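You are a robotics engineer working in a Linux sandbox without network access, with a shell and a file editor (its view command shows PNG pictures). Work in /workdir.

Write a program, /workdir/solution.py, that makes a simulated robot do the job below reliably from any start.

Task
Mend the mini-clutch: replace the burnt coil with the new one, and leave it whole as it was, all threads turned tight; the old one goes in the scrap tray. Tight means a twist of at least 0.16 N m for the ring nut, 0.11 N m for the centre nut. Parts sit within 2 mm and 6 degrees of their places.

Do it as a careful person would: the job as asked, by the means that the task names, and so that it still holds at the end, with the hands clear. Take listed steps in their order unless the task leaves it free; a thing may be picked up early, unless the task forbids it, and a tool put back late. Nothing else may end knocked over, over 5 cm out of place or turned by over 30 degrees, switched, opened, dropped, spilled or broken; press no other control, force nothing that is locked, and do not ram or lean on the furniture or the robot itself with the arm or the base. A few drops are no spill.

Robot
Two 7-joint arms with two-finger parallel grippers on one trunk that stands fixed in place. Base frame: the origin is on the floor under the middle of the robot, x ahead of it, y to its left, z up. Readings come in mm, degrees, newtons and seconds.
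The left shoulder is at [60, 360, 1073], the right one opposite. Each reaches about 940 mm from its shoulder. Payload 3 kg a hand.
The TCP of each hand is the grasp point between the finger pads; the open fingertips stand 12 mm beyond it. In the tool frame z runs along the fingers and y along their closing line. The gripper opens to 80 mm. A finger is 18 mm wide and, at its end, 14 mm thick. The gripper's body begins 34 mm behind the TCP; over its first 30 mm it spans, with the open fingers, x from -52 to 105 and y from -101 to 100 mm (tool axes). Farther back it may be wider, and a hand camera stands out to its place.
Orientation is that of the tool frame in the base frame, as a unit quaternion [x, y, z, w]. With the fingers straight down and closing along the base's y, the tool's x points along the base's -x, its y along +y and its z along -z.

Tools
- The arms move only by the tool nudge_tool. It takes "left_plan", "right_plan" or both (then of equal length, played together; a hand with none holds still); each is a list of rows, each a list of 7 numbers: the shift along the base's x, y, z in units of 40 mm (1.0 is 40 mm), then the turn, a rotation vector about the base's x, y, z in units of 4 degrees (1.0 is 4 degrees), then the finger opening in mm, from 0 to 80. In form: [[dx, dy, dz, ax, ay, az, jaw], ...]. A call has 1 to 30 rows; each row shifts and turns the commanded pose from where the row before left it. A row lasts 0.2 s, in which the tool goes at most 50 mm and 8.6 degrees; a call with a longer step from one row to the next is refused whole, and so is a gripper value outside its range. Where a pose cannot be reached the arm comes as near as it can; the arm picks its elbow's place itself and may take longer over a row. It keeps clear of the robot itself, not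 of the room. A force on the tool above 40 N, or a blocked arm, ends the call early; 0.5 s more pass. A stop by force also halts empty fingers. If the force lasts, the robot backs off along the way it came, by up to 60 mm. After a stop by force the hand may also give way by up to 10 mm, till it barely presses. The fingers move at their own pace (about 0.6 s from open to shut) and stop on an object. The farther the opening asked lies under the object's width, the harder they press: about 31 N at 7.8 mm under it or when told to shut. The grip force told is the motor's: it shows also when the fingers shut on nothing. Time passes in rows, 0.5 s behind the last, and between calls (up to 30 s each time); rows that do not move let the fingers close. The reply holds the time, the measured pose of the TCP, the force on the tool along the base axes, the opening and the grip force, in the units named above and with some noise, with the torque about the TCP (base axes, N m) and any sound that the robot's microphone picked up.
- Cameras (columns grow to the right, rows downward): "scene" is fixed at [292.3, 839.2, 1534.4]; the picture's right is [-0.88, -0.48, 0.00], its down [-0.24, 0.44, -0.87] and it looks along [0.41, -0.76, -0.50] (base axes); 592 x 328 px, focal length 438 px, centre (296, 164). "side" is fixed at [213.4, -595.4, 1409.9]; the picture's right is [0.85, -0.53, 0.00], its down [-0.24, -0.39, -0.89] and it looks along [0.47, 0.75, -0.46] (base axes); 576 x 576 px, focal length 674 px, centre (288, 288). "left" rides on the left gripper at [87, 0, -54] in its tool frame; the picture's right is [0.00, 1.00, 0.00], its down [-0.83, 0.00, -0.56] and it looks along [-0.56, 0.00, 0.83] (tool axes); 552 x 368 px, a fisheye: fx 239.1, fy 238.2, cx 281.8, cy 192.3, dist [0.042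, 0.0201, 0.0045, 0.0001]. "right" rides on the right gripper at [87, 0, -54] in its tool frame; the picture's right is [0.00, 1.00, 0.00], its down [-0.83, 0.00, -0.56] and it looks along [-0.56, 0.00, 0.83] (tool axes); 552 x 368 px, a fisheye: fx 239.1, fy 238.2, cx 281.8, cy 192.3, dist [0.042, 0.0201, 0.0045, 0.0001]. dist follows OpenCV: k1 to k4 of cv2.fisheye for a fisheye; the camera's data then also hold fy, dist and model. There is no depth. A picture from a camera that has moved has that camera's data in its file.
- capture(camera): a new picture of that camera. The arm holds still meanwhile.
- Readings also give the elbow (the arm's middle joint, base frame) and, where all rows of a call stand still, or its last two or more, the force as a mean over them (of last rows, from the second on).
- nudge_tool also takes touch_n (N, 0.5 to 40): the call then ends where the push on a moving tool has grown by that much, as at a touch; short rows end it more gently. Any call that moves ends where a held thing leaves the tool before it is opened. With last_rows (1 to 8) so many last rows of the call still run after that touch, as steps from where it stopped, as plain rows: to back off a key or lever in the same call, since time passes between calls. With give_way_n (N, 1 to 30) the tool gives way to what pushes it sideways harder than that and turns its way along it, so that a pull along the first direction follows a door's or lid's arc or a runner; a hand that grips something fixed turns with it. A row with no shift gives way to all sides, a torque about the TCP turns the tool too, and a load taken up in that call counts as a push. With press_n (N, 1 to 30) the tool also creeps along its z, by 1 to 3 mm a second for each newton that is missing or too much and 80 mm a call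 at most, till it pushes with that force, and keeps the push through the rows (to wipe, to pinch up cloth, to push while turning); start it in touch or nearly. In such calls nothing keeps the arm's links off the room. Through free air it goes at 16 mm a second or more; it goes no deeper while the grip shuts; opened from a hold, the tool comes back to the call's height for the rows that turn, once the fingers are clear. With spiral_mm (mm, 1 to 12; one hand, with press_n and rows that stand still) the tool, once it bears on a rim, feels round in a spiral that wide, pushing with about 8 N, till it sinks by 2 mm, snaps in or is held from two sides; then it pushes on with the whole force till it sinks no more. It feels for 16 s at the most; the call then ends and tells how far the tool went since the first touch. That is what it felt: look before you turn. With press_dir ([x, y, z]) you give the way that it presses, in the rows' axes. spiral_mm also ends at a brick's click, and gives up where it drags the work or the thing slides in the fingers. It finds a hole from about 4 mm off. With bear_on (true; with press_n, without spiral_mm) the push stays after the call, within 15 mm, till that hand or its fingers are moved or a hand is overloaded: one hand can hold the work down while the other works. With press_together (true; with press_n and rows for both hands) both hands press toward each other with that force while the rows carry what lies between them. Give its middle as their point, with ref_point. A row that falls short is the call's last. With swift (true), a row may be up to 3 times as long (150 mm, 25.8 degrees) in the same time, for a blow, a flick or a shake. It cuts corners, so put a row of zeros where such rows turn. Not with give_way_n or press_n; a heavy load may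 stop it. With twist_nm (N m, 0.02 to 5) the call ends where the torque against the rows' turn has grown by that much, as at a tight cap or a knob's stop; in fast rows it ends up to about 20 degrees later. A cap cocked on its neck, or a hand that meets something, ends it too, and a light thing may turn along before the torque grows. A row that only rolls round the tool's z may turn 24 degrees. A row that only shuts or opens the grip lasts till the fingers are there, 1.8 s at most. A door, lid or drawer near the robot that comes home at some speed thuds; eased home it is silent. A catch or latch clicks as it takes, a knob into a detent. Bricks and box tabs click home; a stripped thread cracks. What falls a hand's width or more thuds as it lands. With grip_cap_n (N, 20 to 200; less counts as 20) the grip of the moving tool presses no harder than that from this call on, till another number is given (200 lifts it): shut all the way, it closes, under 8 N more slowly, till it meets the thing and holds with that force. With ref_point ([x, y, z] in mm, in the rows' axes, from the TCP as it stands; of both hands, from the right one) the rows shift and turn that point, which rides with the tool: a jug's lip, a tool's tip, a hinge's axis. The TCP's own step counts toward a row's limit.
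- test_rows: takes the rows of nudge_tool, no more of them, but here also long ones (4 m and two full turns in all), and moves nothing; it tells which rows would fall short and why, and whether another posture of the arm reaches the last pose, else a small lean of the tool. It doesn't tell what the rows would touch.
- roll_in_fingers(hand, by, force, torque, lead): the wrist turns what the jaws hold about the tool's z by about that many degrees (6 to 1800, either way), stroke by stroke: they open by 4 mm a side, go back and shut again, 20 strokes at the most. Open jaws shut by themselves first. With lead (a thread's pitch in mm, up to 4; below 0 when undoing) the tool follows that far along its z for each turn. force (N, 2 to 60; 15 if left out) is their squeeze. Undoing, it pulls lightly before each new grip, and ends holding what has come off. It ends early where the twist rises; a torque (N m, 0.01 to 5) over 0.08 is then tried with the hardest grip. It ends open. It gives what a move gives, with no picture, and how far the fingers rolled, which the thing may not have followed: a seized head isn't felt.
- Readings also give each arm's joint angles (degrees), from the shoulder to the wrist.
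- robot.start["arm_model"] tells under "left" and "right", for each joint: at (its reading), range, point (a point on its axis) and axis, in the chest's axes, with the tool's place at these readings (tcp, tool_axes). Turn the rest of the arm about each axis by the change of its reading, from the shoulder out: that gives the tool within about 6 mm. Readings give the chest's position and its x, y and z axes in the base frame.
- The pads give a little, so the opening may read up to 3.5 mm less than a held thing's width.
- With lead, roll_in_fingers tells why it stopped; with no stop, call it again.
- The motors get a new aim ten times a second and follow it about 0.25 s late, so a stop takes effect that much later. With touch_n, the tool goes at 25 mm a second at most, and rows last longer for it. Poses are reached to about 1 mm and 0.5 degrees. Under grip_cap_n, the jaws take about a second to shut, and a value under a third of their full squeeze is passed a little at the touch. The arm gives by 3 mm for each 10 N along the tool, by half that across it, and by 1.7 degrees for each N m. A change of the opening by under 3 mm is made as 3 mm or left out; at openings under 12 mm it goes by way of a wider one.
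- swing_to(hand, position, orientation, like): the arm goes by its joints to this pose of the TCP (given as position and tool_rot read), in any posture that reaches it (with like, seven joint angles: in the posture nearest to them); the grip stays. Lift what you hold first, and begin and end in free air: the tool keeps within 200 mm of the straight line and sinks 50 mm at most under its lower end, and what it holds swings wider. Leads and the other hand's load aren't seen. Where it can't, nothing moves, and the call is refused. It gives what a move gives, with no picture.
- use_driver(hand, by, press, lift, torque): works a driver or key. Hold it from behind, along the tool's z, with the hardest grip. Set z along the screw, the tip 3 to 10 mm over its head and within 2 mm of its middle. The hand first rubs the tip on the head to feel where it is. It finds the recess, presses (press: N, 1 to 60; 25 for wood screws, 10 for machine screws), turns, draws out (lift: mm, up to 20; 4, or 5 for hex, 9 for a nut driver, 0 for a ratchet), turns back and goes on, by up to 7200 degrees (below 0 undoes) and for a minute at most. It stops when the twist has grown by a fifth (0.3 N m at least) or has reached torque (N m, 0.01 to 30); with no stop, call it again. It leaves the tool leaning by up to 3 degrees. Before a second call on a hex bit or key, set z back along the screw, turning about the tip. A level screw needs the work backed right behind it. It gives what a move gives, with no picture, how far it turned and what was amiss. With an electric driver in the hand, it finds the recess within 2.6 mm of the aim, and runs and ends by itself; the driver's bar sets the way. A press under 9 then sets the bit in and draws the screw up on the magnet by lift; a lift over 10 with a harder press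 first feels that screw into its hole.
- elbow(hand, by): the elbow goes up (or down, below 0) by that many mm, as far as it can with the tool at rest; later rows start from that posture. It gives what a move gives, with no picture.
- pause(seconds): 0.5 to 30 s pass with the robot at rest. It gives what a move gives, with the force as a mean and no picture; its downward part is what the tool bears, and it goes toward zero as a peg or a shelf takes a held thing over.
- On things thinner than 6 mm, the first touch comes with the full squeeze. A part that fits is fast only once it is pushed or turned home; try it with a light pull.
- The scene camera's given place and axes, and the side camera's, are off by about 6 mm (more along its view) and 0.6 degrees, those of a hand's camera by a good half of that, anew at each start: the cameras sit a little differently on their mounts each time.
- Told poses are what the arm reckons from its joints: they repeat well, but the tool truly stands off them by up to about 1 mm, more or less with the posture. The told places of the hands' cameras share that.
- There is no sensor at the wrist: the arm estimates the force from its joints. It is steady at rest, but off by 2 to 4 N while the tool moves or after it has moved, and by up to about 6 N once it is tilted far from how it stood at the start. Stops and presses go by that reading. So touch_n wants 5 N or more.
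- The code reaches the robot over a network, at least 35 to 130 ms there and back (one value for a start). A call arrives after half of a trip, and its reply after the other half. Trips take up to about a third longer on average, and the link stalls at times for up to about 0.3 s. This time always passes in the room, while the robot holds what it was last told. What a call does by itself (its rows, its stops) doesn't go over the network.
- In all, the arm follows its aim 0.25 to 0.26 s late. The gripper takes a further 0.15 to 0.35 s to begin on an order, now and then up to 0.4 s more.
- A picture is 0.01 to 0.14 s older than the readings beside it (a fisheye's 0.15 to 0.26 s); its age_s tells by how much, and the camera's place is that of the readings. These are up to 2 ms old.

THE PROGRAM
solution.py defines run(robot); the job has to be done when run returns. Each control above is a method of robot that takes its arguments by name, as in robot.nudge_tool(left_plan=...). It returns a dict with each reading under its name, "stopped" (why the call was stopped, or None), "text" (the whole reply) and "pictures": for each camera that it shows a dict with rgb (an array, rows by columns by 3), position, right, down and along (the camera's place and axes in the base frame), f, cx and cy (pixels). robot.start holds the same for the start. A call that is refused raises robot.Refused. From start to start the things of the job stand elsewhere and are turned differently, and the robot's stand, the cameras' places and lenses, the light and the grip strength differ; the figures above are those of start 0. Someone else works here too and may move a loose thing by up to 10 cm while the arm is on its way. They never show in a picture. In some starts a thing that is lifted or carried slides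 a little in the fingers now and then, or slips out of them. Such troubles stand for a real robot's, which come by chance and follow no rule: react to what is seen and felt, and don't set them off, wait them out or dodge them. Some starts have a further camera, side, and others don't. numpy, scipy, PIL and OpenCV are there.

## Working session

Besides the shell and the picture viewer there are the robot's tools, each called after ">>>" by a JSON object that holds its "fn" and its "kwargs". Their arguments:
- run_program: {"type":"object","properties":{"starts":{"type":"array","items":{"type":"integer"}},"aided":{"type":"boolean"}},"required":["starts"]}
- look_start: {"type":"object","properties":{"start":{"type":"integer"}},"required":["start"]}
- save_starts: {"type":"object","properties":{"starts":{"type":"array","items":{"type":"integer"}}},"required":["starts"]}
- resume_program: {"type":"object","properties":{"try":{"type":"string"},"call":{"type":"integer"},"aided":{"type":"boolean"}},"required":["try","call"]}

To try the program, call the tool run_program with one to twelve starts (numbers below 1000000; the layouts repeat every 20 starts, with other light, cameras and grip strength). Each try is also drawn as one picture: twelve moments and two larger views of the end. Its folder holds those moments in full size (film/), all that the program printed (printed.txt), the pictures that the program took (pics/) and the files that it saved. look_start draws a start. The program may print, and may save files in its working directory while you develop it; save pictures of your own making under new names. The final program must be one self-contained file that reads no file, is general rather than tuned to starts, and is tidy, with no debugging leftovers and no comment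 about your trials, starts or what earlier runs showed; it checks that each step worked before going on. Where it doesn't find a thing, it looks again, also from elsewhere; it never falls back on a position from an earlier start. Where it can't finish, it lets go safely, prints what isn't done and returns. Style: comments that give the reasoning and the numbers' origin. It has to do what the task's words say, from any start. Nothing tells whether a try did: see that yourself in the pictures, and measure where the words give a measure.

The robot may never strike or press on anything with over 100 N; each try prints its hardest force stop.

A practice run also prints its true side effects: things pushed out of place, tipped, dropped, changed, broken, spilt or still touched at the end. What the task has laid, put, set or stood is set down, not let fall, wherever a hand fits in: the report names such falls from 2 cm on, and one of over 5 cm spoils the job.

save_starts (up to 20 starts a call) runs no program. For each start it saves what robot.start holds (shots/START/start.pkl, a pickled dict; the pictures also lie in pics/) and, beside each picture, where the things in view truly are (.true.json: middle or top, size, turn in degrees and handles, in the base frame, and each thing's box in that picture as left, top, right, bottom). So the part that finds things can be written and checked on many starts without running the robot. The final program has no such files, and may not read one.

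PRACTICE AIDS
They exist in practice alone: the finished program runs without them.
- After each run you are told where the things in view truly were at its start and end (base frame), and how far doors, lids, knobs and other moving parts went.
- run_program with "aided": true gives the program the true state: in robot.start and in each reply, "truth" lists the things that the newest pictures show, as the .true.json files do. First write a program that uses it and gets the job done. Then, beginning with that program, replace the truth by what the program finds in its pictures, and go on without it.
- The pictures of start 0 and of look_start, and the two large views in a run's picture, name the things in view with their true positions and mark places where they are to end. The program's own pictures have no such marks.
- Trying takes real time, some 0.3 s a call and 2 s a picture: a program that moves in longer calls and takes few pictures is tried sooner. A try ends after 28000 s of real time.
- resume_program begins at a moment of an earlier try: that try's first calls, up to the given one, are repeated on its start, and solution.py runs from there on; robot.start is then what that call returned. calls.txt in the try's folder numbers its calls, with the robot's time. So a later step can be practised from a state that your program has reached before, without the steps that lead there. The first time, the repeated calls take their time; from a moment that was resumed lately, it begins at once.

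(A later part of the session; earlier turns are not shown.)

```bash
cd /workdir && for s in 3 12 17 18 21 0; do echo "=== $s"; grep -n 'gapshim\|gap shim\|^##' runs/042_start$s/log.txt | grep -v 'fit_edges\|find_part' | grep 'lower gap\|grasp gap\|##\|park gap\|capture.*look_closely' | grep -i 'shim' | cut -c1-220; done
```

```text
=== 3
377:269 t=516.6 settle<grasp gapshim l n=3 d=[ 0.3 -0.3 -4.4] jaw=48  p=[719.4, 89.9, 1042.2] ypr=[-0.2 -0.3  0.1] F=[-1.5, -0.9, 0.1] T=-0.02 w=48.0 g=0.0  
378:270 t=517.6 settle<grasp gapshim l n=2 d=[ 0.5  0.  -1.3] jaw=48  p=[720.5, 89.9, 1041.6] ypr=[-0.2 -0.3  0.1] F=[-1.5, -0.8, 0.1] T=0.07 w=48.0 g=0.0  
379:271 t=518.5 settle<grasp gapshim l n=2 d=[-0.6  0.  -2.2] jaw=48  p=[719.7, 90.1, 1039.2] ypr=[-0.2 -0.3  0.1] F=[-0.9, -0.4, 0.8] T=0.02 w=48.0 g=0.0  
380:272 t=519.7 feel_down<grasp gapshim l n=3 d=[ 0.2 -0.2 -8.8] jaw=48 {'touch_n': 7} p=[720.0, 89.7, 1030.8] ypr=[-0.2 -0.5  0.1] F=[-1.0, -0.1, 1.4] T=0.07 w=48.0 g=0.0  
382:   >> grasp gap shim ahead -0.1 w 33.6
387:## EXPERIMENT let go of the gap shim; trying again
401:## the hand has no room at the gap shim; trying again
417:## the gap shim had to be slid into the open; trying again
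435:302 capture left take_off-_carry2-pick_from_table-look_closely_gapshim [('gap shim', [551.0, 103.0, 841.0], -103.0, 0)]
439:304 capture left take_off-_carry2-pick_from_table-look_closely_gapshim [('gap shim', [551.0, 103.0, 841.0], -103.0, 0)]
442:305 t=584.8 settle<grasp gapshim l n=4 d=[ -0.2   0.4 -22. ] jaw=48  p=[549.1, 103.0, 862.8] ypr=[-0.1  0.1 -0.1] F=[-0.4, 0.2, 0.0] T=-0.07 w=47.6 g=0.1  ['stops so far: 1, the hardest at 92 N']
443:306 t=585.8 settle<grasp gapshim l n=2 d=[-0.1 -0.4 -1.9] jaw=48  p=[548.7, 102.9, 860.6] ypr=[-0.1  0.1 -0.1] F=[-0.5, 0.0, -0.1] T=-0.03 w=47.6 g=0.0  ['stops so far: 1, the hardest at 92 N']
444:307 t=586.7 settle<grasp gapshim l n=2 d=[ 0.3 -0.3 -1.2] jaw=48  p=[549.4, 101.6, 859.7] ypr=[-0.1  0.1 -0.1] F=[-0.5, -0.3, 0.7] T=-0.07 w=47.6 g=0.0  ['stops so far: 1, the hardest at 92 N']
445:308 t=587.7 settle<grasp gapshim l n=2 d=[-0.4  1.   0.2] jaw=48  p=[548.7, 102.9, 859.6] ypr=[-0.1  0.1 -0.1] F=[0.0, -0.4, 0.1] T=0.0 w=47.6 g=0.1  ['stops so far: 1, the hardest at 92 N']
446:309 t=588.8 settle<grasp gapshim l n=2 d=[ 0.3 -0.3 -0.2] jaw=48  p=[548.7, 102.8, 859.5] ypr=[-0.1  0.1 -0.1] F=[0.0, -0.3, 0.1] T=-0.01 w=47.6 g=0.0  ['stops so far: 1, the hardest at 92 N']
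447:310 t=590.0 feel_down<grasp gapshim l n=3 d=[ 0.3 -0.2 -8.1] jaw=48 {'touch_n': 7} p=[549.5, 102.6, 852.2] ypr=[-0.1 -0.  -0.1] F=[0.4, 0.3, 2.5] T=0.04 w=47.6 g=0.1  ['stops so far: 1, the hardest at 92 N']
449:   >> grasp gap shim ahead 0.21 w 33.6
452:314 t=596.5 settle<lower gapshim l n=6 d=[  0.    0.  -89.7] jaw=0  p=[594.6, 154.6, 877.3] ypr=[-0.3  0.   0. ] F=[-1.3, 0.3, 0.4] T=0.07 w=33.6 g=18.8  ['stops so far: 1, the hardest at 92 N']
453:315 t=597.4 settle<lower gapshim l n=2 d=[ 0.   0.4 -0.4] jaw=0  p=[594.6, 154.6, 877.4] ypr=[-0.3  0.   0. ] F=[-1.3, 0.3, 0.3] T=0.07 w=33.6 g=19.2  ['stops so far: 1, the hardest at 92 N']
454:316 t=598.4 settle<lower gapshim l n=2 d=[ 0.   0.4 -2. ] jaw=0  p=[595.0, 155.8, 875.3] ypr=[-0.3  0.   0. ] F=[-1.4, -0.3, 0.6] T=0.0 w=33.6 g=19.0  ['stops so far: 1, the hardest at 92 N']
455:317 t=599.4 settle<lower gapshim l n=2 d=[-0.4 -0.8  0.6] jaw=0  p=[593.6, 155.1, 875.3] ypr=[-0.3  0.   0. ] F=[-1.3, 0.1, 1.0] T=-0.02 w=33.6 g=18.7  ['stops so far: 1, the hardest at 92 N']
456:318 t=600.4 settle<lower gapshim l n=2 d=[ 1.  -0.1  0.1] jaw=0  p=[594.5, 154.8, 875.3] ypr=[-0.3  0.   0. ] F=[-1.1, -0.6, 1.1] T=-0.03 w=33.6 g=18.3  ['stops so far: 1, the hardest at 92 N']
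457:319 t=602.0 feel_down<lower gapshim l n=6 d=[  0.1   0.2 -10.4] jaw=0 {'touch_n': 5} p=[594.6, 154.7, 871.3] ypr=[-0.3  0.   0. ] F=[-1.8, 0.1, 1.1] T=0.14 w=33.6 g=18.6 TOUCH ['stops so far: 1, the hardest at 92 N']
458:320 t=603.2 feel_down<lower gapshim l n=4 d=[ 0.   0.3 -6.4] jaw=0 {'touch_n': 5} p=[594.6, 154.8, 871.2] ypr=[-0.3  0.   0. ] F=[-1.8, 0.1, 1.0] T=0.0 w=33.6 g=18.5 TOUCH ['stops so far: 1, the hardest at 92 N']
460:322 t=605.1 settle<lower gapshim l n=2 d=[-1.1  0.2  0. ] jaw=0  p=[594.6, 154.9, 875.8] ypr=[0.2 0.  0. ] F=[-1.1, -0.7, 0.1] T=0.04 w=33.6 g=18.4  ['stops so far: 1, the hardest at 92 N']
461:323 t=606.1 settle<lower gapshim l n=2 d=[-1.1  0.1 -1.1] jaw=0  p=[593.0, 155.6, 874.7] ypr=[0.2 0.  0. ] F=[-0.9, -0.3, 0.6] T=0.06 w=33.6 g=18.8  ['stops so far: 1, the hardest at 92 N']
462:324 t=607.1 settle<lower gapshim l n=2 d=[ 0.5 -0.6 -1.5] jaw=0  p=[593.7, 153.9, 873.6] ypr=[0.2 0.  0. ] F=[-2.3, 0.5, 0.7] T=-0.03 w=33.6 g=18.2  ['stops so far: 1, the hardest at 92 N']
463:325 t=608.0 settle<lower gapshim l n=2 d=[-0.2  1.1  0.1] jaw=0  p=[593.1, 155.2, 873.7] ypr=[0.2 0.  0. ] F=[-1.5, 0.4, 0.4] T=0.09 w=33.6 g=18.1  ['stops so far: 1, the hardest at 92 N']
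464:326 t=609.0 settle<lower gapshim l n=2 d=[ 0.4 -0.2 -0.5] jaw=0  p=[593.1, 155.2, 873.6] ypr=[0.2 0.  0. ] F=[-1.6, 0.5, 0.5] T=0.11 w=33.6 g=18.3  ['stops so far: 1, the hardest at 92 N']
465:327 t=610.6 feel_down<lower gapshim l n=5 d=[ 0.4 -0.2 -8.7] jaw=0 {'touch_n': 5} p=[593.8, 155.1, 868.7] ypr=[0.2 0.  0. ] F=[-1.0, 0.3, 1.2] T=0.03 w=33.6 g=18.2 TOUCH ['stops so far: 1, the hardest at 92 N']
466:328 t=611.7 feel_down<lower gapshim l n=2 d=[-0.3 -0.1 -3.8] jaw=0 {'touch_n': 5} p=[594.0, 155.0, 868.1] ypr=[0.2 0.  0. ] F=[-0.3, -0.3, -0.3] T=-0.03 w=33.6 g=18.8 TOUCH ['stops so far: 1, the hardest at 92 N']
467:329 t=612.9 feel_down<lower gapshim l n=2 d=[-0.5 -0.  -3.2] jaw=0 {'touch_n': 5} p=[594.0, 155.0, 867.1] ypr=[0.2 0.  0. ] F=[0.5, -0.2, 0.7] T=0.07 w=33.6 g=18.7 TOUCH ['stops so far: 1, the hardest at 92 N']
468:330 t=613.8 feel_down<lower gapshim l n=2 d=[-0.5 -0.  -2.2] jaw=0 {'touch_n': 5} p=[593.4, 155.2, 867.2] ypr=[ 0.2 -0.1 -0. ] F=[0.9, -0.5, 4.1] T=0.08 w=33.6 g=18.9  ['stops so far: 1, the hardest at 92 N']
469:   >> lower gap shim above 0.8
471:332 t=616.0 set_down<park gapshim l n=2 d=[ 0.   0.  33.2] jaw=48  p=[593.5, 155.3, 898.0] ypr=[-0.3 -0.1  0. ] F=[-0.7, -0.5, 0.6] T=-0.05 w=47.6 g=0.2  ['stops so far: 1, the hardest at 92 N']
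472:333 t=617.0 look_closely<park gapshim l n=2 d=[0.2 0.  0. ] jaw=48  p=[593.5, 155.4, 897.8] ypr=[-0.3 -0.1  0. ] F=[-0.9, -0.5, 0.6] T=-0.04 w=47.6 g=0.0  ['stops so far: 1, the hardest at 92 N']
473:334 capture left take_off-_carry2-park-look_closely_gapshim [('gap shim', [596.0, 155.0, 857.0], -103.0, 0)]
476:   >> park gap shim [593.61 155.2 ] bias [ 0.7 -0.3]
1084:707 capture left _carry2-pick_from_table-look_closely_gapshim [('gap shim', [596.0, 155.0, 857.0], -103.0, 0)]
1088:709 capture left _carry2-pick_from_table-look_closely_gapshim [('gap shim', [596.0, 155.0, 857.0], -103.0, 0)]
1091:710 t=1334.5 settle<grasp gapshim l n=4 d=[  0.3  -0.1 -22. ] jaw=48  p=[593.5, 155.2, 877.7] ypr=[-14.7   0.1  -0.1] F=[-0.8, -0.4, 0.4] T=0.08 w=48.0 g=0.1  ['stops so far: 1, the hardest at 92 N']
1092:711 t=1335.5 settle<grasp gapshim l n=2 d=[ 0.1 -0.4 -0.8] jaw=48  p=[593.6, 155.3, 878.0] ypr=[-14.7   0.1  -0.1] F=[-0.7, -0.4, 0.3] T=0.08 w=48.0 g=0.1  ['stops so far: 1, the hardest at 92 N']
1093:712 t=1336.4 settle<grasp gapshim l n=2 d=[-0.  -0.5 -2.6] jaw=48  p=[593.4, 154.2, 875.4] ypr=[-14.7   0.1  -0.1] F=[-0.3, -0.5, 0.0] T=0.03 w=48.0 g=0.1  ['stops so far: 1, the hardest at 92 N']
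1094:713 t=1337.4 settle<grasp gapshim l n=2 d=[0.2 0.6 0.5] jaw=48  p=[593.5, 155.2, 875.5] ypr=[-14.7   0.1  -0.1] F=[-0.7, -0.7, 0.0] T=0.09 w=48.0 g=0.0  ['stops so far: 1, the hardest at 92 N']
1095:714 t=1338.4 settle<grasp gapshim l n=2 d=[ 0.1 -0.4 -0.1] jaw=48  p=[593.5, 155.1, 875.5] ypr=[-14.7   0.1  -0.1] F=[-0.7, -0.7, 0.0] T=0.1 w=48.0 g=0.0  ['stops so far: 1, the hardest at 92 N']
1096:715 t=1339.7 feel_down<grasp gapshim l n=4 d=[ 0.1 -0.3 -9.1] jaw=48 {'touch_n': 7} p=[594.3, 153.9, 866.1] ypr=[-14.7   0.1  -0.1] F=[-0.6, 0.6, 1.9] T=0.03 w=48.0 g=0.2  ['stops so far: 1, the hardest at 92 N']
1098:   >> grasp gap shim ahead 0.14 w 34.0
1101:719 t=1346.7 settle<lower gapshim l n=2 d=[ 0.   0.  -5.7] jaw=0  p=[719.1, 89.9, 1061.8] ypr=[-14.7   0.1  -0.1] F=[-0.9, -0.4, 1.5] T=0.05 w=34.0 g=18.3  ['stops so far: 1, the hardest at 92 N']
1102:720 t=1347.6 settle<lower gapshim l n=2 d=[ 0.7  0.  -1.9] jaw=0  p=[720.0, 89.6, 1059.9] ypr=[-14.7   0.1  -0.1] F=[-0.5, 0.2, 1.2] T=0.17 w=34.0 g=18.6  ['stops so far: 1, the hardest at 92 N']
1103:721 t=1348.6 settle<lower gapshim l n=2 d=[-0.2  0.3 -1.5] jaw=0  p=[720.1, 89.7, 1058.2] ypr=[-14.7   0.1  -0.1] F=[0.3, -0.2, 0.9] T=0.12 w=34.0 g=18.7  ['stops so far: 1, the hardest at 92 N']
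1104:722 t=1349.5 settle<lower gapshim l n=2 d=[-0.3  0.2  0.7] jaw=0  p=[719.4, 90.9, 1059.2] ypr=[-14.7   0.1  -0.1] F=[-0.7, -0.8, 1.1] T=-0.01 w=34.0 g=18.5  ['stops so far: 1, the hardest at 92 N']
1105:723 t=1350.5 settle<lower gapshim l n=2 d=[ 0.4 -1.  -0.8] jaw=0  p=[720.0, 89.8, 1058.1] ypr=[-14.7   0.1  -0.1] F=[-1.0, -0.6, 0.7] T=0.01 w=34.0 g=19.3  ['stops so far: 1, the hardest at 92 N']
1106:724 t=1353.9 feel_down<lower gapshim l n=16 d=[ -0.2   0.1 -30.2] jaw=0 {'touch_n': 5} p=[720.3, 89.2, 1036.5] ypr=[-14.7   0.1  -0.1] F=[-0.9, 0.6, 1.7] T=0.04 w=34.0 g=18.1 TOUCH ['stops so far: 1, the hardest at 
1107:725 t=1355.4 feel_down<lower gapshim l n=6 d=[-0.5  0.7 -8.6] jaw=0 {'touch_n': 5} p=[719.0, 90.2, 1034.5] ypr=[-15.1   0.1   0.2] F=[-1.3, 0.2, 1.2] T=0.06 w=34.0 g=18.2 TOUCH ['stops so far: 1, the hardest at 92 N
1108:726 t=1356.7 feel_down<lower gapshim l n=5 d=[ 0.8 -0.3 -6.6] jaw=0 {'touch_n': 5} p=[719.5, 90.1, 1034.9] ypr=[-15.1   0.    0.2] F=[-1.3, 0.7, 1.1] T=0.13 w=34.0 g=18.6 TOUCH ['stops so far: 1, the hardest at 92 N
1110:728 t=1358.8 settle<lower gapshim l n=2 d=[-0.8  0.1  0. ] jaw=0  p=[719.3, 89.2, 1039.4] ypr=[-15.1  -0.   -0.3] F=[-1.2, -0.3, 0.8] T=0.1 w=34.0 g=18.8  ['stops so far: 1, the hardest at 92 N']
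1111:729 t=1359.8 settle<lower gapshim l n=2 d=[-0.6  1.  -1. ] jaw=0  p=[718.4, 90.6, 1039.0] ypr=[-15.1   0.1  -0.2] F=[-1.4, 0.1, 0.6] T=0.08 w=34.0 g=19.0  ['stops so far: 1, the hardest at 92 N']
1112:730 t=1360.7 settle<lower gapshim l n=2 d=[ 0.3 -0.4 -2.1] jaw=0  p=[718.3, 90.8, 1036.8] ypr=[-15.1   0.1  -0.2] F=[-1.5, 0.0, 1.4] T=0.1 w=34.0 g=18.5  ['stops so far: 1, the hardest at 92 N']
1113:731 t=1361.7 settle<lower gapshim l n=2 d=[ 0.4 -0.6  0.6] jaw=0  p=[718.9, 89.4, 1037.0] ypr=[-15.1  -0.   -0.3] F=[-1.5, 0.3, 1.8] T=0.09 w=34.0 g=18.6  ['stops so far: 1, the hardest at 92 N']
1114:732 t=1362.7 settle<lower gapshim l n=2 d=[-0.2  0.8 -0.1] jaw=0  p=[719.3, 90.3, 1037.9] ypr=[-15.1  -0.   -0.3] F=[-2.0, -0.1, 1.2] T=0.0 w=34.0 g=18.5  ['stops so far: 1, the hardest at 92 N']
1115:733 t=1364.8 feel_down<lower gapshim l n=6 d=[ -0.6  -0.1 -10. ] jaw=0 {'touch_n': 5} p=[718.3, 90.5, 1030.5] ypr=[-15.1  -0.2  -0.3] F=[-0.5, 0.9, 1.3] T=0.01 w=34.0 g=17.8 TOUCH ['stops so far: 1, the hardest at 9
1116:734 t=1365.9 feel_down<lower gapshim l n=3 d=[ 0.4 -0.3 -2.6] jaw=0 {'touch_n': 5} p=[718.3, 90.4, 1030.6] ypr=[-15.1  -0.3   0.2] F=[-1.4, 0.6, 5.4] T=0.11 w=34.0 g=18.6  ['stops so far: 1, the hardest at 92 N']
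1117:   >> lower gap shim above 0.2
=== 12
379:271 t=523.8 settle<grasp gapshim l n=3 d=[ 0.3  1.  -6.2] jaw=48  p=[720.7, 90.1, 1046.0] ypr=[-0.1 -0.1  0. ] F=[0.1, -0.2, 0.5] T=0.19 w=47.6 g=0.0  
380:272 t=524.8 settle<grasp gapshim l n=2 d=[-0.6 -0.1 -1.7] jaw=48  p=[720.4, 90.2, 1044.0] ypr=[-0.1 -0.1  0. ] F=[0.9, 0.6, 1.2] T=0.2 w=47.6 g=0.1  
381:273 t=525.8 settle<grasp gapshim l n=2 d=[-0.3 -0.2 -1.2] jaw=48  p=[719.0, 89.7, 1043.1] ypr=[-0.1 -0.1  0. ] F=[1.4, 1.4, 1.7] T=0.19 w=47.6 g=0.1  
382:274 t=526.7 settle<grasp gapshim l n=2 d=[1.1 0.3 0.2] jaw=48  p=[720.5, 90.2, 1043.2] ypr=[-0.1 -0.1  0. ] F=[0.9, 0.9, 1.8] T=0.09 w=47.6 g=0.2  
383:275 t=527.7 settle<grasp gapshim l n=2 d=[-0.4 -0.2 -0.4] jaw=48  p=[720.4, 90.2, 1043.2] ypr=[-0.1 -0.1  0. ] F=[0.9, 0.9, 1.8] T=0.08 w=47.6 g=0.0  
384:276 t=529.0 feel_down<grasp gapshim l n=4 d=[-0.3 -0.2 -9.4] jaw=48 {'touch_n': 7} p=[720.4, 90.2, 1032.6] ypr=[-0.1  0.   0. ] F=[0.7, 1.1, 0.7] T=0.23 w=47.6 g=0.1  
386:278 t=533.6 clasp<grasp gapshim l n=1 d=[0. 0. 0.] jaw=48  p=[719.7, 89.8, 1034.3] ypr=[-0.1 -0.1  0. ] F=[0.8, 0.8, 1.3] T=0.14 w=48.4 g=0.0  
387:## the jaws read 11.4 mm on the gap shim; trying again
431:298 t=566.7 settle<grasp gapshim l n=3 d=[-0.4 -0.8 -5.6] jaw=48  p=[719.9, 89.6, 1043.1] ypr=[-0.1 -0.1  0. ] F=[-0.8, 1.0, 1.5] T=0.24 w=48.4 g=0.0  
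432:299 t=567.7 settle<grasp gapshim l n=2 d=[ 0.2  0.4 -1.7] jaw=48  p=[720.1, 89.6, 1040.6] ypr=[ 0.  -0.1  0. ] F=[0.0, 1.2, 1.1] T=0.18 w=48.4 g=0.1  
433:300 t=568.7 settle<grasp gapshim l n=2 d=[ 0.   0.4 -0.7] jaw=48  p=[720.5, 90.4, 1040.8] ypr=[ 0.  -0.1  0. ] F=[0.3, 1.2, 1.0] T=0.2 w=48.4 g=0.0  
434:301 t=569.6 settle<grasp gapshim l n=2 d=[-0.4 -0.4 -0.4] jaw=48  p=[719.9, 89.6, 1039.8] ypr=[-0.1 -0.1  0. ] F=[0.3, 1.6, 0.8] T=0.13 w=48.4 g=0.1  
435:302 t=570.6 settle<grasp gapshim l n=2 d=[0.2 0.4 0.1] jaw=48  p=[720.4, 90.6, 1039.8] ypr=[ 0.  -0.1  0. ] F=[0.1, 0.9, 0.9] T=0.18 w=48.4 g=0.0  
436:303 t=571.8 feel_down<grasp gapshim l n=3 d=[-0.3 -0.6 -8.9] jaw=48 {'touch_n': 7} p=[719.7, 89.6, 1031.4] ypr=[0. 0. 0.] F=[1.1, 1.6, 1.6] T=0.17 w=48.4 g=0.0  
438:   >> grasp gap shim ahead 0.2 w 33.5
443:## EXPERIMENT let go of the gap shim; trying again
461:318 capture left take_off-_carry2-pick_from_table-look_closely_gapshim [('gap shim', [562.0, 149.0, 843.0], -99.0, 9)]
465:320 capture left take_off-_carry2-pick_from_table-look_closely_gapshim [('gap shim', [562.0, 149.0, 843.0], -99.0, 9)]
468:321 t=602.5 settle<grasp gapshim l n=4 d=[ -1.1  -0.4 -22. ] jaw=48  p=[566.1, 148.8, 863.1] ypr=[14.9 -0.3 -0.2] F=[1.1, 1.7, 1.1] T=0.16 w=49.7 g=0.0  
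469:322 t=603.5 settle<grasp gapshim l n=2 d=[-0.2  0.1 -1.7] jaw=48  p=[566.0, 149.1, 861.2] ypr=[14.9 -0.3 -0.2] F=[0.5, 3.1, 1.6] T=0.26 w=49.7 g=0.1  
470:323 t=604.8 feel_down<grasp gapshim l n=4 d=[-0.1 -0.2 -9.3] jaw=48 {'touch_n': 7} p=[566.0, 148.8, 852.4] ypr=[14.9 -0.3 -0. ] F=[1.0, 2.9, 2.5] T=0.26 w=49.7 g=0.2  
472:   >> grasp gap shim ahead 0.04 w 33.8
475:327 t=611.5 settle<lower gapshim l n=6 d=[  0.    0.  -89.7] jaw=0  p=[595.2, 155.1, 878.1] ypr=[ 0.3 -0.1 -0.1] F=[0.0, 2.2, 2.2] T=0.32 w=33.8 g=20.4  
476:328 t=612.5 settle<lower gapshim l n=2 d=[-0.2 -0.1 -0.7] jaw=0  p=[594.6, 155.0, 877.7] ypr=[ 0.3 -0.1 -0.1] F=[0.8, 2.0, 1.9] T=0.32 w=33.8 g=20.2  
477:329 t=613.5 settle<lower gapshim l n=2 d=[ 0.4  0.  -1.8] jaw=0  p=[594.5, 155.2, 876.0] ypr=[ 0.3 -0.1 -0.1] F=[0.4, 1.3, 1.4] T=0.33 w=33.8 g=20.9  
478:330 t=614.5 settle<lower gapshim l n=2 d=[ 0.5 -0.2  0.4] jaw=0  p=[595.4, 154.6, 876.0] ypr=[ 0.3 -0.1 -0.1] F=[0.0, 2.1, 0.9] T=0.3 w=33.8 g=20.2  
479:331 t=615.4 settle<lower gapshim l n=2 d=[-0.4  0.4 -0.1] jaw=0  p=[595.5, 154.6, 876.1] ypr=[ 0.3 -0.1 -0.1] F=[0.1, 2.2, 0.9] T=0.3 w=33.8 g=20.4  
480:332 t=617.5 feel_down<lower gapshim l n=6 d=[ -0.5   0.4 -10.7] jaw=0 {'touch_n': 5} p=[594.8, 155.1, 868.5] ypr=[ 0.3 -0.1 -0.1] F=[-1.1, 2.3, 0.3] T=0.15 w=33.8 g=20.5 TOUCH 
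481:333 t=619.0 feel_down<lower gapshim l n=3 d=[ 0.2 -0.1 -3.1] jaw=0 {'touch_n': 5} p=[595.0, 155.1, 868.3] ypr=[-0.2 -0.1 -0.1] F=[-1.1, 1.6, 0.3] T=0.18 w=33.8 g=20.3 TOUCH 
482:   >> lower gap shim above 1.4
< truncated lines 96-304 >
...  p=[719.7, 189.9, 1038.7] ypr=[ 0.1  0.3 -0.2] F=[-8.4, 0.1, 1.6] T=-0.17 w=34.0 g=18.4  ['stops so far: 1, the hardest at 45 N']
916:661 t=1230.0 settle<lower gapshim l n=2 d=[ 0.9 -0.1 -2.4] jaw=0  p=[721.3, 190.5, 1036.3] ypr=[ 0.1  0.3 -0.2] F=[-7.5, -0.5, 1.6] T=0.07 w=33.6 g=17.4  ['stops so far: 1, the hardest at 45 N']
917:662 t=1231.0 settle<lower gapshim l n=2 d=[-0.7 -0.7  0.5] jaw=0  p=[721.3, 190.5, 1036.2] ypr=[ 0.1  0.3 -0.1] F=[-6.8, 1.1, 0.3] T=0.05 w=33.6 g=18.0  ['stops so far: 1, the hardest at 45 N']
918:663 t=1232.0 settle<lower gapshim l n=2 d=[-0.7 -0.7  0.1] jaw=0  p=[720.7, 188.6, 1035.9] ypr=[ 0.1  0.2 -0.2] F=[-3.0, -0.3, -0.4] T=-0.08 w=33.6 g=17.7  ['stops so far: 1, the hardest at 45 N']
919:664 t=1233.2 feel_down<lower gapshim l n=4 d=[-0.1  1.2 -7.9] jaw=0 {'touch_n': 5} p=[720.9, 188.6, 1035.1] ypr=[ 0.1  0.2 -0.1] F=[-2.5, -0.2, -1.6] T=0.02 w=33.6 g=17.6 TOUCH ['stops so far: 1, the hardest at 45 N'
920:665 t=1234.6 feel_down<lower gapshim l n=5 d=[-0.3  1.2 -7.1] jaw=0 {'touch_n': 5} p=[721.0, 188.8, 1034.8] ypr=[-0.   0.1 -0.2] F=[-1.9, -0.2, -1.0] T=0.02 w=33.6 g=17.2 TOUCH ['stops so far: 1, the hardest at 45 N'
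922:667 t=1236.8 settle<lower gapshim l n=2 d=[-1.5 -0.1  0. ] jaw=0  p=[721.0, 188.6, 1039.8] ypr=[ 0.1 -0.   0.3] F=[-0.3, -0.7, -3.0] T=-0.01 w=33.6 g=18.3  ['stops so far: 1, the hardest at 45 N']
923:668 t=1237.8 settle<lower gapshim l n=2 d=[-1.5  0.1 -1.5] jaw=0  p=[718.7, 188.4, 1038.4] ypr=[ 0.1 -0.   0.3] F=[0.3, -0.7, -2.8] T=0.08 w=33.6 g=16.9  ['stops so far: 1, the hardest at 45 N']
924:669 t=1238.8 settle<lower gapshim l n=2 d=[ 0.8  0.3 -1.6] jaw=0  p=[719.8, 188.7, 1036.2] ypr=[ 0.1 -0.   0.3] F=[-0.8, -1.0, -2.8] T=-0.01 w=33.6 g=17.0  ['stops so far: 1, the hardest at 45 N']
925:670 t=1239.8 settle<lower gapshim l n=2 d=[-0.3  0.   1.1] jaw=0  p=[719.9, 188.7, 1037.5] ypr=[ 0.1 -0.   0.3] F=[-0.8, -1.1, -3.0] T=-0.04 w=33.6 g=17.7  ['stops so far: 1, the hardest at 45 N']
926:671 t=1240.8 settle<lower gapshim l n=2 d=[-0.4  0.  -0.7] jaw=0  p=[718.9, 189.0, 1037.6] ypr=[ 0.1 -0.   0.3] F=[-1.1, -1.5, -3.2] T=-0.09 w=33.6 g=17.0  ['stops so far: 1, the hardest at 45 N']
927:672 t=1242.1 feel_down<lower gapshim l n=5 d=[ 0.6 -0.3 -9.6] jaw=0 {'touch_n': 5} p=[718.9, 188.4, 1036.5] ypr=[ 0.1 -0.   0.3] F=[-0.9, -1.7, -2.8] T=-0.11 w=33.6 g=17.5 TOUCH ['stops so far: 1, the hardest at 45 N
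928:673 t=1243.6 feel_down<lower gapshim l n=6 d=[ 0.6  0.3 -8.5] jaw=0 {'touch_n': 5} p=[719.6, 189.6, 1034.2] ypr=[ 0.1 -0.3 -0.2] F=[-1.9, 1.3, -3.5] T=-0.01 w=33.6 g=17.6 TOUCH ['stops so far: 1, the hardest at 45 N'
929:674 t=1245.3 feel_down<lower gapshim l n=5 d=[-0.1 -0.9 -6.2] jaw=0 {'touch_n': 5} p=[719.3, 189.7, 1031.8] ypr=[ 0.2 -0.1  0.2] F=[-1.1, 1.4, -1.9] T=0.15 w=33.6 g=17.8 TOUCH ['stops so far: 1, the hardest at 45 N']
930:675 t=1246.7 feel_down<lower gapshim l n=3 d=[ 0.2 -1.  -3.8] jaw=0 {'touch_n': 5} p=[719.2, 189.5, 1031.2] ypr=[0.  0.2 0.2] F=[0.0, 1.7, -2.1] T=0.26 w=33.6 g=17.5 TOUCH ['stops so far: 1, the hardest at 45 N']
931:676 t=1248.1 feel_down<lower gapshim l n=3 d=[ 0.3 -0.8 -3.2] jaw=0 {'touch_n': 5} p=[719.2, 189.6, 1031.2] ypr=[-0.   0.3 -0.2] F=[0.0, 1.7, -1.4] T=0.32 w=33.6 g=17.4 TOUCH ['stops so far: 1, the hardest at 45 N']
932:   >> lower gap shim above 0.7
=== 21
396:287 t=538.8 settle<grasp gapshim l n=3 d=[ 0.1 -0.2 -2. ] jaw=48  p=[719.7, 89.7, 1044.1] ypr=[-0.1  0.1 -0.1] F=[-0.3, 0.8, 0.1] T=0.09 w=48.0 g=0.1  
397:288 t=539.7 settle<grasp gapshim l n=2 d=[ 0.3  0.2 -2.4] jaw=48  p=[720.2, 90.7, 1041.9] ypr=[-0.1  0.1 -0.1] F=[-0.2, 0.9, -0.7] T=0.14 w=48.0 g=0.1  
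398:289 t=540.7 settle<grasp gapshim l n=2 d=[-0.2 -0.8 -1.7] jaw=48  p=[720.2, 89.2, 1039.4] ypr=[-0.1  0.1 -0.1] F=[-0.8, 0.9, -0.2] T=0.07 w=48.0 g=0.1  
399:290 t=541.6 settle<grasp gapshim l n=2 d=[-0.2  0.7  1.3] jaw=48  p=[719.5, 89.9, 1041.2] ypr=[-0.1  0.1 -0.1] F=[-1.0, 0.4, -0.1] T=0.12 w=48.0 g=0.0  
400:291 t=542.6 settle<grasp gapshim l n=2 d=[ 0.5  0.  -1. ] jaw=48  p=[720.7, 90.2, 1039.9] ypr=[-0.1  0.1 -0.1] F=[-1.7, 0.1, 0.0] T=0.0 w=48.0 g=0.1  
401:292 t=543.8 feel_down<grasp gapshim l n=3 d=[-0.7 -0.3 -8.7] jaw=48 {'touch_n': 7} p=[719.3, 89.9, 1031.2] ypr=[-0.1  0.1 -0.1] F=[-1.2, -0.8, -1.5] T=0.05 w=48.0 g=0.1  
403:   >> grasp gap shim ahead -0.6 w 33.9
408:## EXPERIMENT let go of the gap shim; trying again
426:307 capture left take_off-_carry2-pick_from_table-look_closely_gapshim [('gap shim', [563.0, 267.0, 841.0], -89.0, 0)]
428:## the gap shim is not where it was; trying again
446:317 capture left take_off-_carry2-pick_from_table-look_closely_gapshim [('gap shim', [563.0, 267.0, 841.0], -89.0, 0)]
450:319 capture left take_off-_carry2-pick_from_table-look_closely_gapshim [('gap shim', [563.0, 267.0, 841.0], -89.0, 0)]
453:320 t=595.0 settle<grasp gapshim l n=4 d=[  0.3   0.1 -22. ] jaw=48  p=[560.7, 266.4, 863.6] ypr=[30.   0.1  0.1] F=[-0.1, -0.6, 0.1] T=0.17 w=47.0 g=0.1  
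454:321 t=596.0 settle<grasp gapshim l n=2 d=[ 0.7 -0.4 -1.9] jaw=48  p=[561.8, 265.6, 861.5] ypr=[30.   0.2  0.2] F=[-0.6, 0.4, -0.3] T=0.14 w=47.0 g=0.0  
455:322 t=597.0 settle<grasp gapshim l n=2 d=[-0.4  0.4 -1.3] jaw=48  p=[560.8, 266.3, 860.3] ypr=[30.   0.2  0.1] F=[-0.6, 0.9, -0.1] T=0.1 w=47.0 g=0.1  
456:323 t=597.9 settle<grasp gapshim l n=2 d=[ 0.6 -0.3  0.4] jaw=48  p=[561.7, 265.9, 860.6] ypr=[30.   0.2  0.2] F=[-0.7, 0.2, 0.2] T=0.19 w=47.0 g=0.1  
457:324 t=598.9 settle<grasp gapshim l n=2 d=[-0.3  0.1 -0.4] jaw=48  p=[561.7, 265.9, 860.6] ypr=[30.   0.2  0.1] F=[-0.6, 0.1, 0.1] T=0.17 w=47.0 g=0.0  
458:325 t=600.0 feel_down<grasp gapshim l n=3 d=[-0.3  0.1 -8.4] jaw=48 {'touch_n': 7} p=[561.7, 266.4, 852.6] ypr=[30.   0.1  0.1] F=[-1.1, -0.7, 0.6] T=0.04 w=47.0 g=0.2  
460:   >> grasp gap shim ahead 0.13 w 33.6
463:329 t=606.7 settle<lower gapshim l n=6 d=[  0.    0.  -89.7] jaw=0  p=[594.7, 154.5, 878.5] ypr=[0.2 0.1 0.1] F=[-0.7, 0.2, 0.2] T=-0.01 w=33.6 g=20.2  
464:330 t=607.8 settle<lower gapshim l n=2 d=[ 0.3  0.4 -0.8] jaw=0  p=[594.8, 154.8, 877.6] ypr=[0.2 0.1 0.1] F=[-0.7, 0.8, -1.1] T=-0.03 w=33.6 g=20.7  
465:331 t=609.5 feel_down<lower gapshim l n=6 d=[  0.2   0.1 -11.9] jaw=0 {'touch_n': 5} p=[594.6, 154.5, 871.2] ypr=[0.2 0.1 0.1] F=[-1.1, 0.8, 0.5] T=0.09 w=33.6 g=20.4 TOUCH 
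466:332 t=610.8 feel_down<lower gapshim l n=4 d=[ 0.4  0.4 -5.5] jaw=0 {'touch_n': 5} p=[594.7, 154.6, 871.2] ypr=[0.2 0.1 0.1] F=[-0.3, 0.6, 0.1] T=0.16 w=33.6 g=20.5 TOUCH 
468:334 t=612.9 settle<lower gapshim l n=2 d=[-0.8  0.3  0. ] jaw=0  p=[594.0, 155.4, 876.1] ypr=[-0.3  0.1  0.1] F=[-2.1, 0.7, -0.7] T=0.11 w=33.6 g=19.8  
469:335 t=613.9 settle<lower gapshim l n=2 d=[-0.1 -0.5 -1.4] jaw=0  p=[593.7, 155.5, 875.2] ypr=[-0.3  0.1  0.1] F=[-2.3, -0.4, -0.5] T=0.07 w=33.6 g=20.5  
470:336 t=614.8 settle<lower gapshim l n=2 d=[ 0.2 -0.6 -2. ] jaw=0  p=[594.1, 153.8, 873.2] ypr=[-0.3  0.1  0.1] F=[-0.8, 1.3, 0.4] T=0.17 w=33.6 g=20.1  
471:337 t=615.8 settle<lower gapshim l n=2 d=[-0.2  1.1  0.5] jaw=0  p=[593.8, 155.2, 873.2] ypr=[-0.3  0.1  0.1] F=[-2.3, 1.4, -1.0] T=-0.02 w=33.6 g=20.2  
472:338 t=616.7 settle<lower gapshim l n=2 d=[ 0.1 -0.3  0. ] jaw=0  p=[593.8, 155.2, 873.2] ypr=[-0.3  0.1  0.1] F=[-2.2, 1.3, -0.9] T=0.0 w=33.6 g=20.2  
473:339 t=618.1 feel_down<lower gapshim l n=4 d=[ 0.1 -0.3 -7.5] jaw=0 {'touch_n': 5} p=[594.4, 154.8, 869.5] ypr=[-0.3  0.1  0.1] F=[-0.1, 1.6, -0.7] T=0.14 w=33.6 g=20.6 TOUCH 
474:340 t=619.4 feel_down<lower gapshim l n=3 d=[-0.5  0.1 -3.8] jaw=0 {'touch_n': 5} p=[594.4, 154.8, 869.2] ypr=[-0.3  0.   0. ] F=[-1.4, 0.8, -1.6] T=0.03 w=33.6 g=20.4 TOUCH 
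475:   >> lower gap shim above 2.0
477:342 t=621.5 set_down<park gapshim l n=2 d=[ 0.  0. 32.] jaw=48  p=[594.2, 155.1, 901.9] ypr=[-0.2  0.2 -0.5] F=[0.2, 0.6, -0.2] T=0.11 w=47.4 g=0.0  
478:343 t=622.4 look_closely<park gapshim l n=2 d=[0.1 0.  0. ] jaw=48  p=[594.3, 155.1, 901.5] ypr=[ 0.2 -0.2 -0.7] F=[-0.6, -0.1, -1.5] T=-0.03 w=47.4 g=0.1  
479:344 capture left take_off-_carry2-park-look_closely_gapshim [('gap shim', [596.0, 155.0, 857.0], -124.0, 0)]
482:   >> park gap shim [594.53 154.8 ] bias [-0.4   0.45]
1004:686 capture left _carry2-pick_from_table-look_closely_gapshim [('gap shim', [596.0, 155.0, 857.0], -124.0, 0)]
1008:688 capture left _carry2-pick_from_table-look_closely_gapshim [('gap shim', [596.0, 155.0, 857.0], -124.0, 0)]
1011:689 t=1282.5 settle<grasp gapshim l n=4 d=[ -0.  -0. -22.] jaw=48  p=[594.7, 154.6, 878.6] ypr=[-14.9  -0.1   0.1] F=[-0.5, -1.1, 1.1] T=0.11 w=47.7 g=0.0  
1012:690 t=1283.5 settle<grasp gapshim l n=2 d=[-0.1  0.1 -0.9] jaw=48  p=[594.6, 154.3, 877.6] ypr=[-14.9  -0.1   0.1] F=[-0.6, -0.2, 0.6] T=0.01 w=47.7 g=0.0  
1013:691 t=1284.4 settle<grasp gapshim l n=2 d=[-0.   0.4 -1.4] jaw=48  p=[594.4, 155.9, 876.7] ypr=[-14.9  -0.1   0.1] F=[0.6, 1.5, -0.3] T=0.19 w=47.7 g=0.1  
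1014:692 t=1285.4 settle<grasp gapshim l n=2 d=[ 0.2 -1.2  0. ] jaw=48  p=[594.6, 154.4, 876.7] ypr=[-14.9  -0.1   0.1] F=[0.6, 1.2, -0.2] T=0.03 w=47.7 g=0.1  
1015:693 t=1286.4 settle<grasp gapshim l n=2 d=[-0.   0.3 -0.5] jaw=48  p=[594.6, 154.5, 876.7] ypr=[-14.9  -0.1   0.1] F=[0.4, 1.1, -0.4] T=0.05 w=47.7 g=0.0  
1016:694 t=1287.7 feel_down<grasp gapshim l n=4 d=[-0.   0.2 -9.5] jaw=48 {'touch_n': 7} p=[594.7, 154.4, 866.5] ypr=[-14.9  -0.1   0.1] F=[-0.5, 0.0, 0.4] T=0.03 w=47.7 g=0.1  
1018:   >> grasp gap shim ahead -0.24 w 33.6
1021:698 t=1294.8 settle<lower gapshim l n=2 d=[ 0.   0.  -5.7] jaw=0  p=[719.8, 89.9, 1062.3] ypr=[14.9 -0.2 -0.1] F=[-0.6, -1.9, -0.5] T=0.07 w=33.6 g=20.8  
1022:699 t=1295.8 settle<lower gapshim l n=2 d=[ 0.4  0.1 -1.6] jaw=0  p=[720.3, 90.0, 1060.8] ypr=[14.9 -0.2 -0.1] F=[0.1, 0.0, -1.1] T=0.08 w=33.6 g=20.8  
1023:700 t=1299.6 feel_down<lower gapshim l n=17 d=[ -0.1  -0.  -32.1] jaw=0 {'touch_n': 5} p=[719.9, 90.0, 1035.1] ypr=[14.9 -0.1 -0.2] F=[-0.9, -0.6, -0.6] T=0.0 w=33.6 g=20.4 TOUCH 
1024:701 t=1301.0 feel_down<lower gapshim l n=5 d=[ 0.3 -0.  -6.4] jaw=0 {'touch_n': 5} p=[720.2, 90.1, 1035.2] ypr=[14.9 -0.1 -0.2] F=[-1.1, -0.6, 0.3] T=-0.01 w=33.6 g=20.4 TOUCH 
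1026:703 t=1303.1 settle<lower gapshim l n=2 d=[-1.  -0.4  0. ] jaw=0  p=[719.4, 90.0, 1039.9] ypr=[14.9 -0.2  0.4] F=[0.2, -0.4, -1.4] T=0.04 w=33.6 g=20.9  
1027:704 t=1304.1 settle<lower gapshim l n=2 d=[-0.2 -0.3 -1.2] jaw=0  p=[719.3, 90.0, 1038.8] ypr=[14.9 -0.2  0.4] F=[-0.2, 0.2, 0.4] T=-0.12 w=33.6 g=21.0  
1028:705 t=1305.0 settle<lower gapshim l n=2 d=[-0.1 -0.3 -1.6] jaw=0  p=[718.5, 89.2, 1037.8] ypr=[14.9 -0.2  0.4] F=[-0.3, 0.4, -0.4] T=0.07 w=33.6 g=20.5  
1029:706 t=1306.0 settle<lower gapshim l n=2 d=[ 0.7  0.5 -0.1] jaw=0  p=[720.2, 89.6, 1037.7] ypr=[14.9 -0.2  0.4] F=[-1.0, -0.6, -2.2] T=0.12 w=33.6 g=20.4  
1030:707 t=1307.0 settle<lower gapshim l n=2 d=[-1.   0.1 -0.5] jaw=0  p=[719.5, 90.0, 1036.7] ypr=[14.9 -0.2  0.4] F=[0.7, -0.1, -1.9] T=0.14 w=33.6 g=20.3  
1031:708 t=1308.3 feel_down<lower gapshim l n=5 d=[-0.3 -0.3 -8. ] jaw=0 {'touch_n': 5} p=[719.2, 89.6, 1033.3] ypr=[14.9 -0.2  0.4] F=[2.2, -1.0, -0.8] T=0.03 w=33.6 g=19.8 TOUCH 
1032:709 t=1309.7 feel_down<lower gapshim l n=4 d=[-0.   0.1 -4.6] jaw=0 {'touch_n': 5} p=[718.8, 89.8, 1031.0] ypr=[14.9 -0.3 -0.3] F=[1.7, 0.0, 2.2] T=-0.11 w=33.6 g=20.2  
1033:   >> lower gap shim above -0.2
=== 0
317:229 t=436.1 settle<grasp gapshim l n=3 d=[ 0.7 -0.2 -4.7] jaw=48  p=[719.8, 139.1, 1042.7] ypr=[0.2 0.1 0.2] F=[-2.1, -1.3, -0.1] T=0.07 w=48.1 g=0.0  
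318:230 t=437.1 settle<grasp gapshim l n=2 d=[ 0.1  0.7 -1.4] jaw=48  p=[720.1, 140.4, 1041.6] ypr=[0.2 0.1 0.2] F=[-2.4, -1.7, 0.0] T=0.1 w=48.1 g=0.1  
319:231 t=438.1 settle<grasp gapshim l n=2 d=[-0.2 -0.6 -1.8] jaw=48  p=[719.5, 138.8, 1039.5] ypr=[0.2 0.1 0.2] F=[-0.8, -0.1, -0.2] T=0.14 w=48.1 g=0.0  
320:232 t=439.1 settle<grasp gapshim l n=2 d=[0.4 1.  0.8] jaw=48  p=[720.0, 140.5, 1040.8] ypr=[0.2 0.1 0.2] F=[-1.1, -0.6, -1.2] T=0.05 w=48.1 g=0.1  
321:233 t=440.1 settle<grasp gapshim l n=2 d=[-0.1 -0.7 -1. ] jaw=48  p=[720.1, 140.3, 1039.5] ypr=[0.2 0.1 0.2] F=[-0.4, -0.9, -1.6] T=0.04 w=48.1 g=0.0  
322:234 t=441.3 feel_down<grasp gapshim l n=3 d=[-0.2 -0.5 -8.7] jaw=48 {'touch_n': 7} p=[719.8, 138.9, 1031.0] ypr=[0.2 0.1 0.2] F=[-0.5, -1.8, -0.4] T=0.16 w=48.1 g=0.0  
324:   >> grasp gap shim ahead -0.1 w 34.2
329:## EXPERIMENT let go of the gap shim; trying again
352:251 capture left take_off-_carry2-pick_from_table-look_closely_gapshim [('gap shim', [574.0, 172.0, 841.0], -91.0, 0)]
356:253 capture left take_off-_carry2-pick_from_table-look_closely_gapshim [('gap shim', [574.0, 172.0, 841.0], -91.0, 0)]
359:254 t=474.7 settle<grasp gapshim l n=4 d=[ -0.2  -0.3 -22. ] jaw=48  p=[571.8, 170.9, 862.9] ypr=[30.1 -0.1  0.1] F=[-1.1, 0.5, -0.3] T=0.08 w=47.0 g=0.0  
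360:255 t=475.7 settle<grasp gapshim l n=2 d=[ 0.5 -0.  -1.6] jaw=48  p=[572.0, 170.9, 861.6] ypr=[30.1 -0.1  0.1] F=[-0.6, -0.3, 0.4] T=0.06 w=47.0 g=0.0  
361:256 t=476.7 settle<grasp gapshim l n=2 d=[ 0.3 -0.  -1.8] jaw=48  p=[572.8, 171.5, 859.7] ypr=[30.1 -0.1  0.1] F=[-1.8, -1.3, 1.3] T=0.12 w=47.0 g=0.0  
362:257 t=477.7 settle<grasp gapshim l n=2 d=[-0.5 -0.6  0.6] jaw=48  p=[572.4, 170.1, 859.9] ypr=[30.1 -0.1  0.1] F=[-0.5, -0.7, 0.4] T=0.08 w=47.0 g=0.1  
363:258 t=478.7 settle<grasp gapshim l n=2 d=[-0.1  0.8 -0.1] jaw=48  p=[572.1, 170.9, 859.9] ypr=[30.1 -0.1  0.1] F=[-0.6, -0.9, -0.3] T=0.04 w=47.0 g=0.2  
364:259 t=479.9 feel_down<grasp gapshim l n=3 d=[ 0.2 -0.  -8.1] jaw=48 {'touch_n': 7} p=[572.0, 171.0, 852.3] ypr=[30.1 -0.2 -0.1] F=[-1.7, 0.1, 0.6] T=0.1 w=47.0 g=0.0  
366:   >> grasp gap shim ahead -0.59 w 33.6
369:263 t=486.7 settle<lower gapshim l n=6 d=[  0.    0.  -89.7] jaw=0  p=[596.2, 205.1, 878.3] ypr=[ 0.2 -0.3  0.3] F=[-2.1, -1.3, 0.3] T=0.24 w=33.6 g=18.1  
370:264 t=487.7 settle<lower gapshim l n=2 d=[-0.6 -0.3 -1. ] jaw=0  p=[595.4, 204.7, 877.6] ypr=[ 0.2 -0.3  0.3] F=[-1.9, -0.3, -0.5] T=0.29 w=33.6 g=17.5  
371:265 t=490.0 feel_down<lower gapshim l n=7 d=[  0.2   0.1 -12.3] jaw=0 {'touch_n': 5} p=[595.5, 204.4, 867.6] ypr=[ 0.2 -0.3  0.3] F=[-1.2, -0.7, 0.1] T=0.23 w=33.6 g=18.1 TOUCH 
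372:266 t=491.4 feel_down<lower gapshim l n=3 d=[ 0.1  0.4 -2.3] jaw=0 {'touch_n': 5} p=[595.4, 204.1, 867.5] ypr=[-0.3  0.1  0.1] F=[-1.2, -0.2, 0.5] T=0.26 w=33.6 g=18.2 TOUCH 
373:   >> lower gap shim above 0.7
375:268 t=493.8 set_down<park gapshim l n=3 d=[ 0.   0.  33.3] jaw=48  p=[596.0, 204.4, 900.2] ypr=[-0.3  0.1  0.1] F=[-2.7, -0.9, -0.8] T=0.08 w=47.6 g=0.1  
376:269 t=494.8 look_closely<park gapshim l n=2 d=[-0.6  0.   0. ] jaw=48  p=[595.2, 205.0, 900.5] ypr=[ 0.2 -0.2 -0.3] F=[-2.4, 0.0, -1.3] T=0.1 w=47.6 g=0.0  
377:270 capture left take_off-_carry2-park-look_closely_gapshim [('gap shim', [596.0, 204.0, 857.0], -124.0, 0)]
380:   >> park gap shim [594.81 204.1 ] bias [0.45 1.4 ]
738:## Not done: put the burnt coil in the scrap tray; fit the new coil; clear the right hand; fit the pulley; fit the ring nut; fit the gap shim; fit the clutch plate; fit the centre nut; fit the dust cap; clear the lef
```

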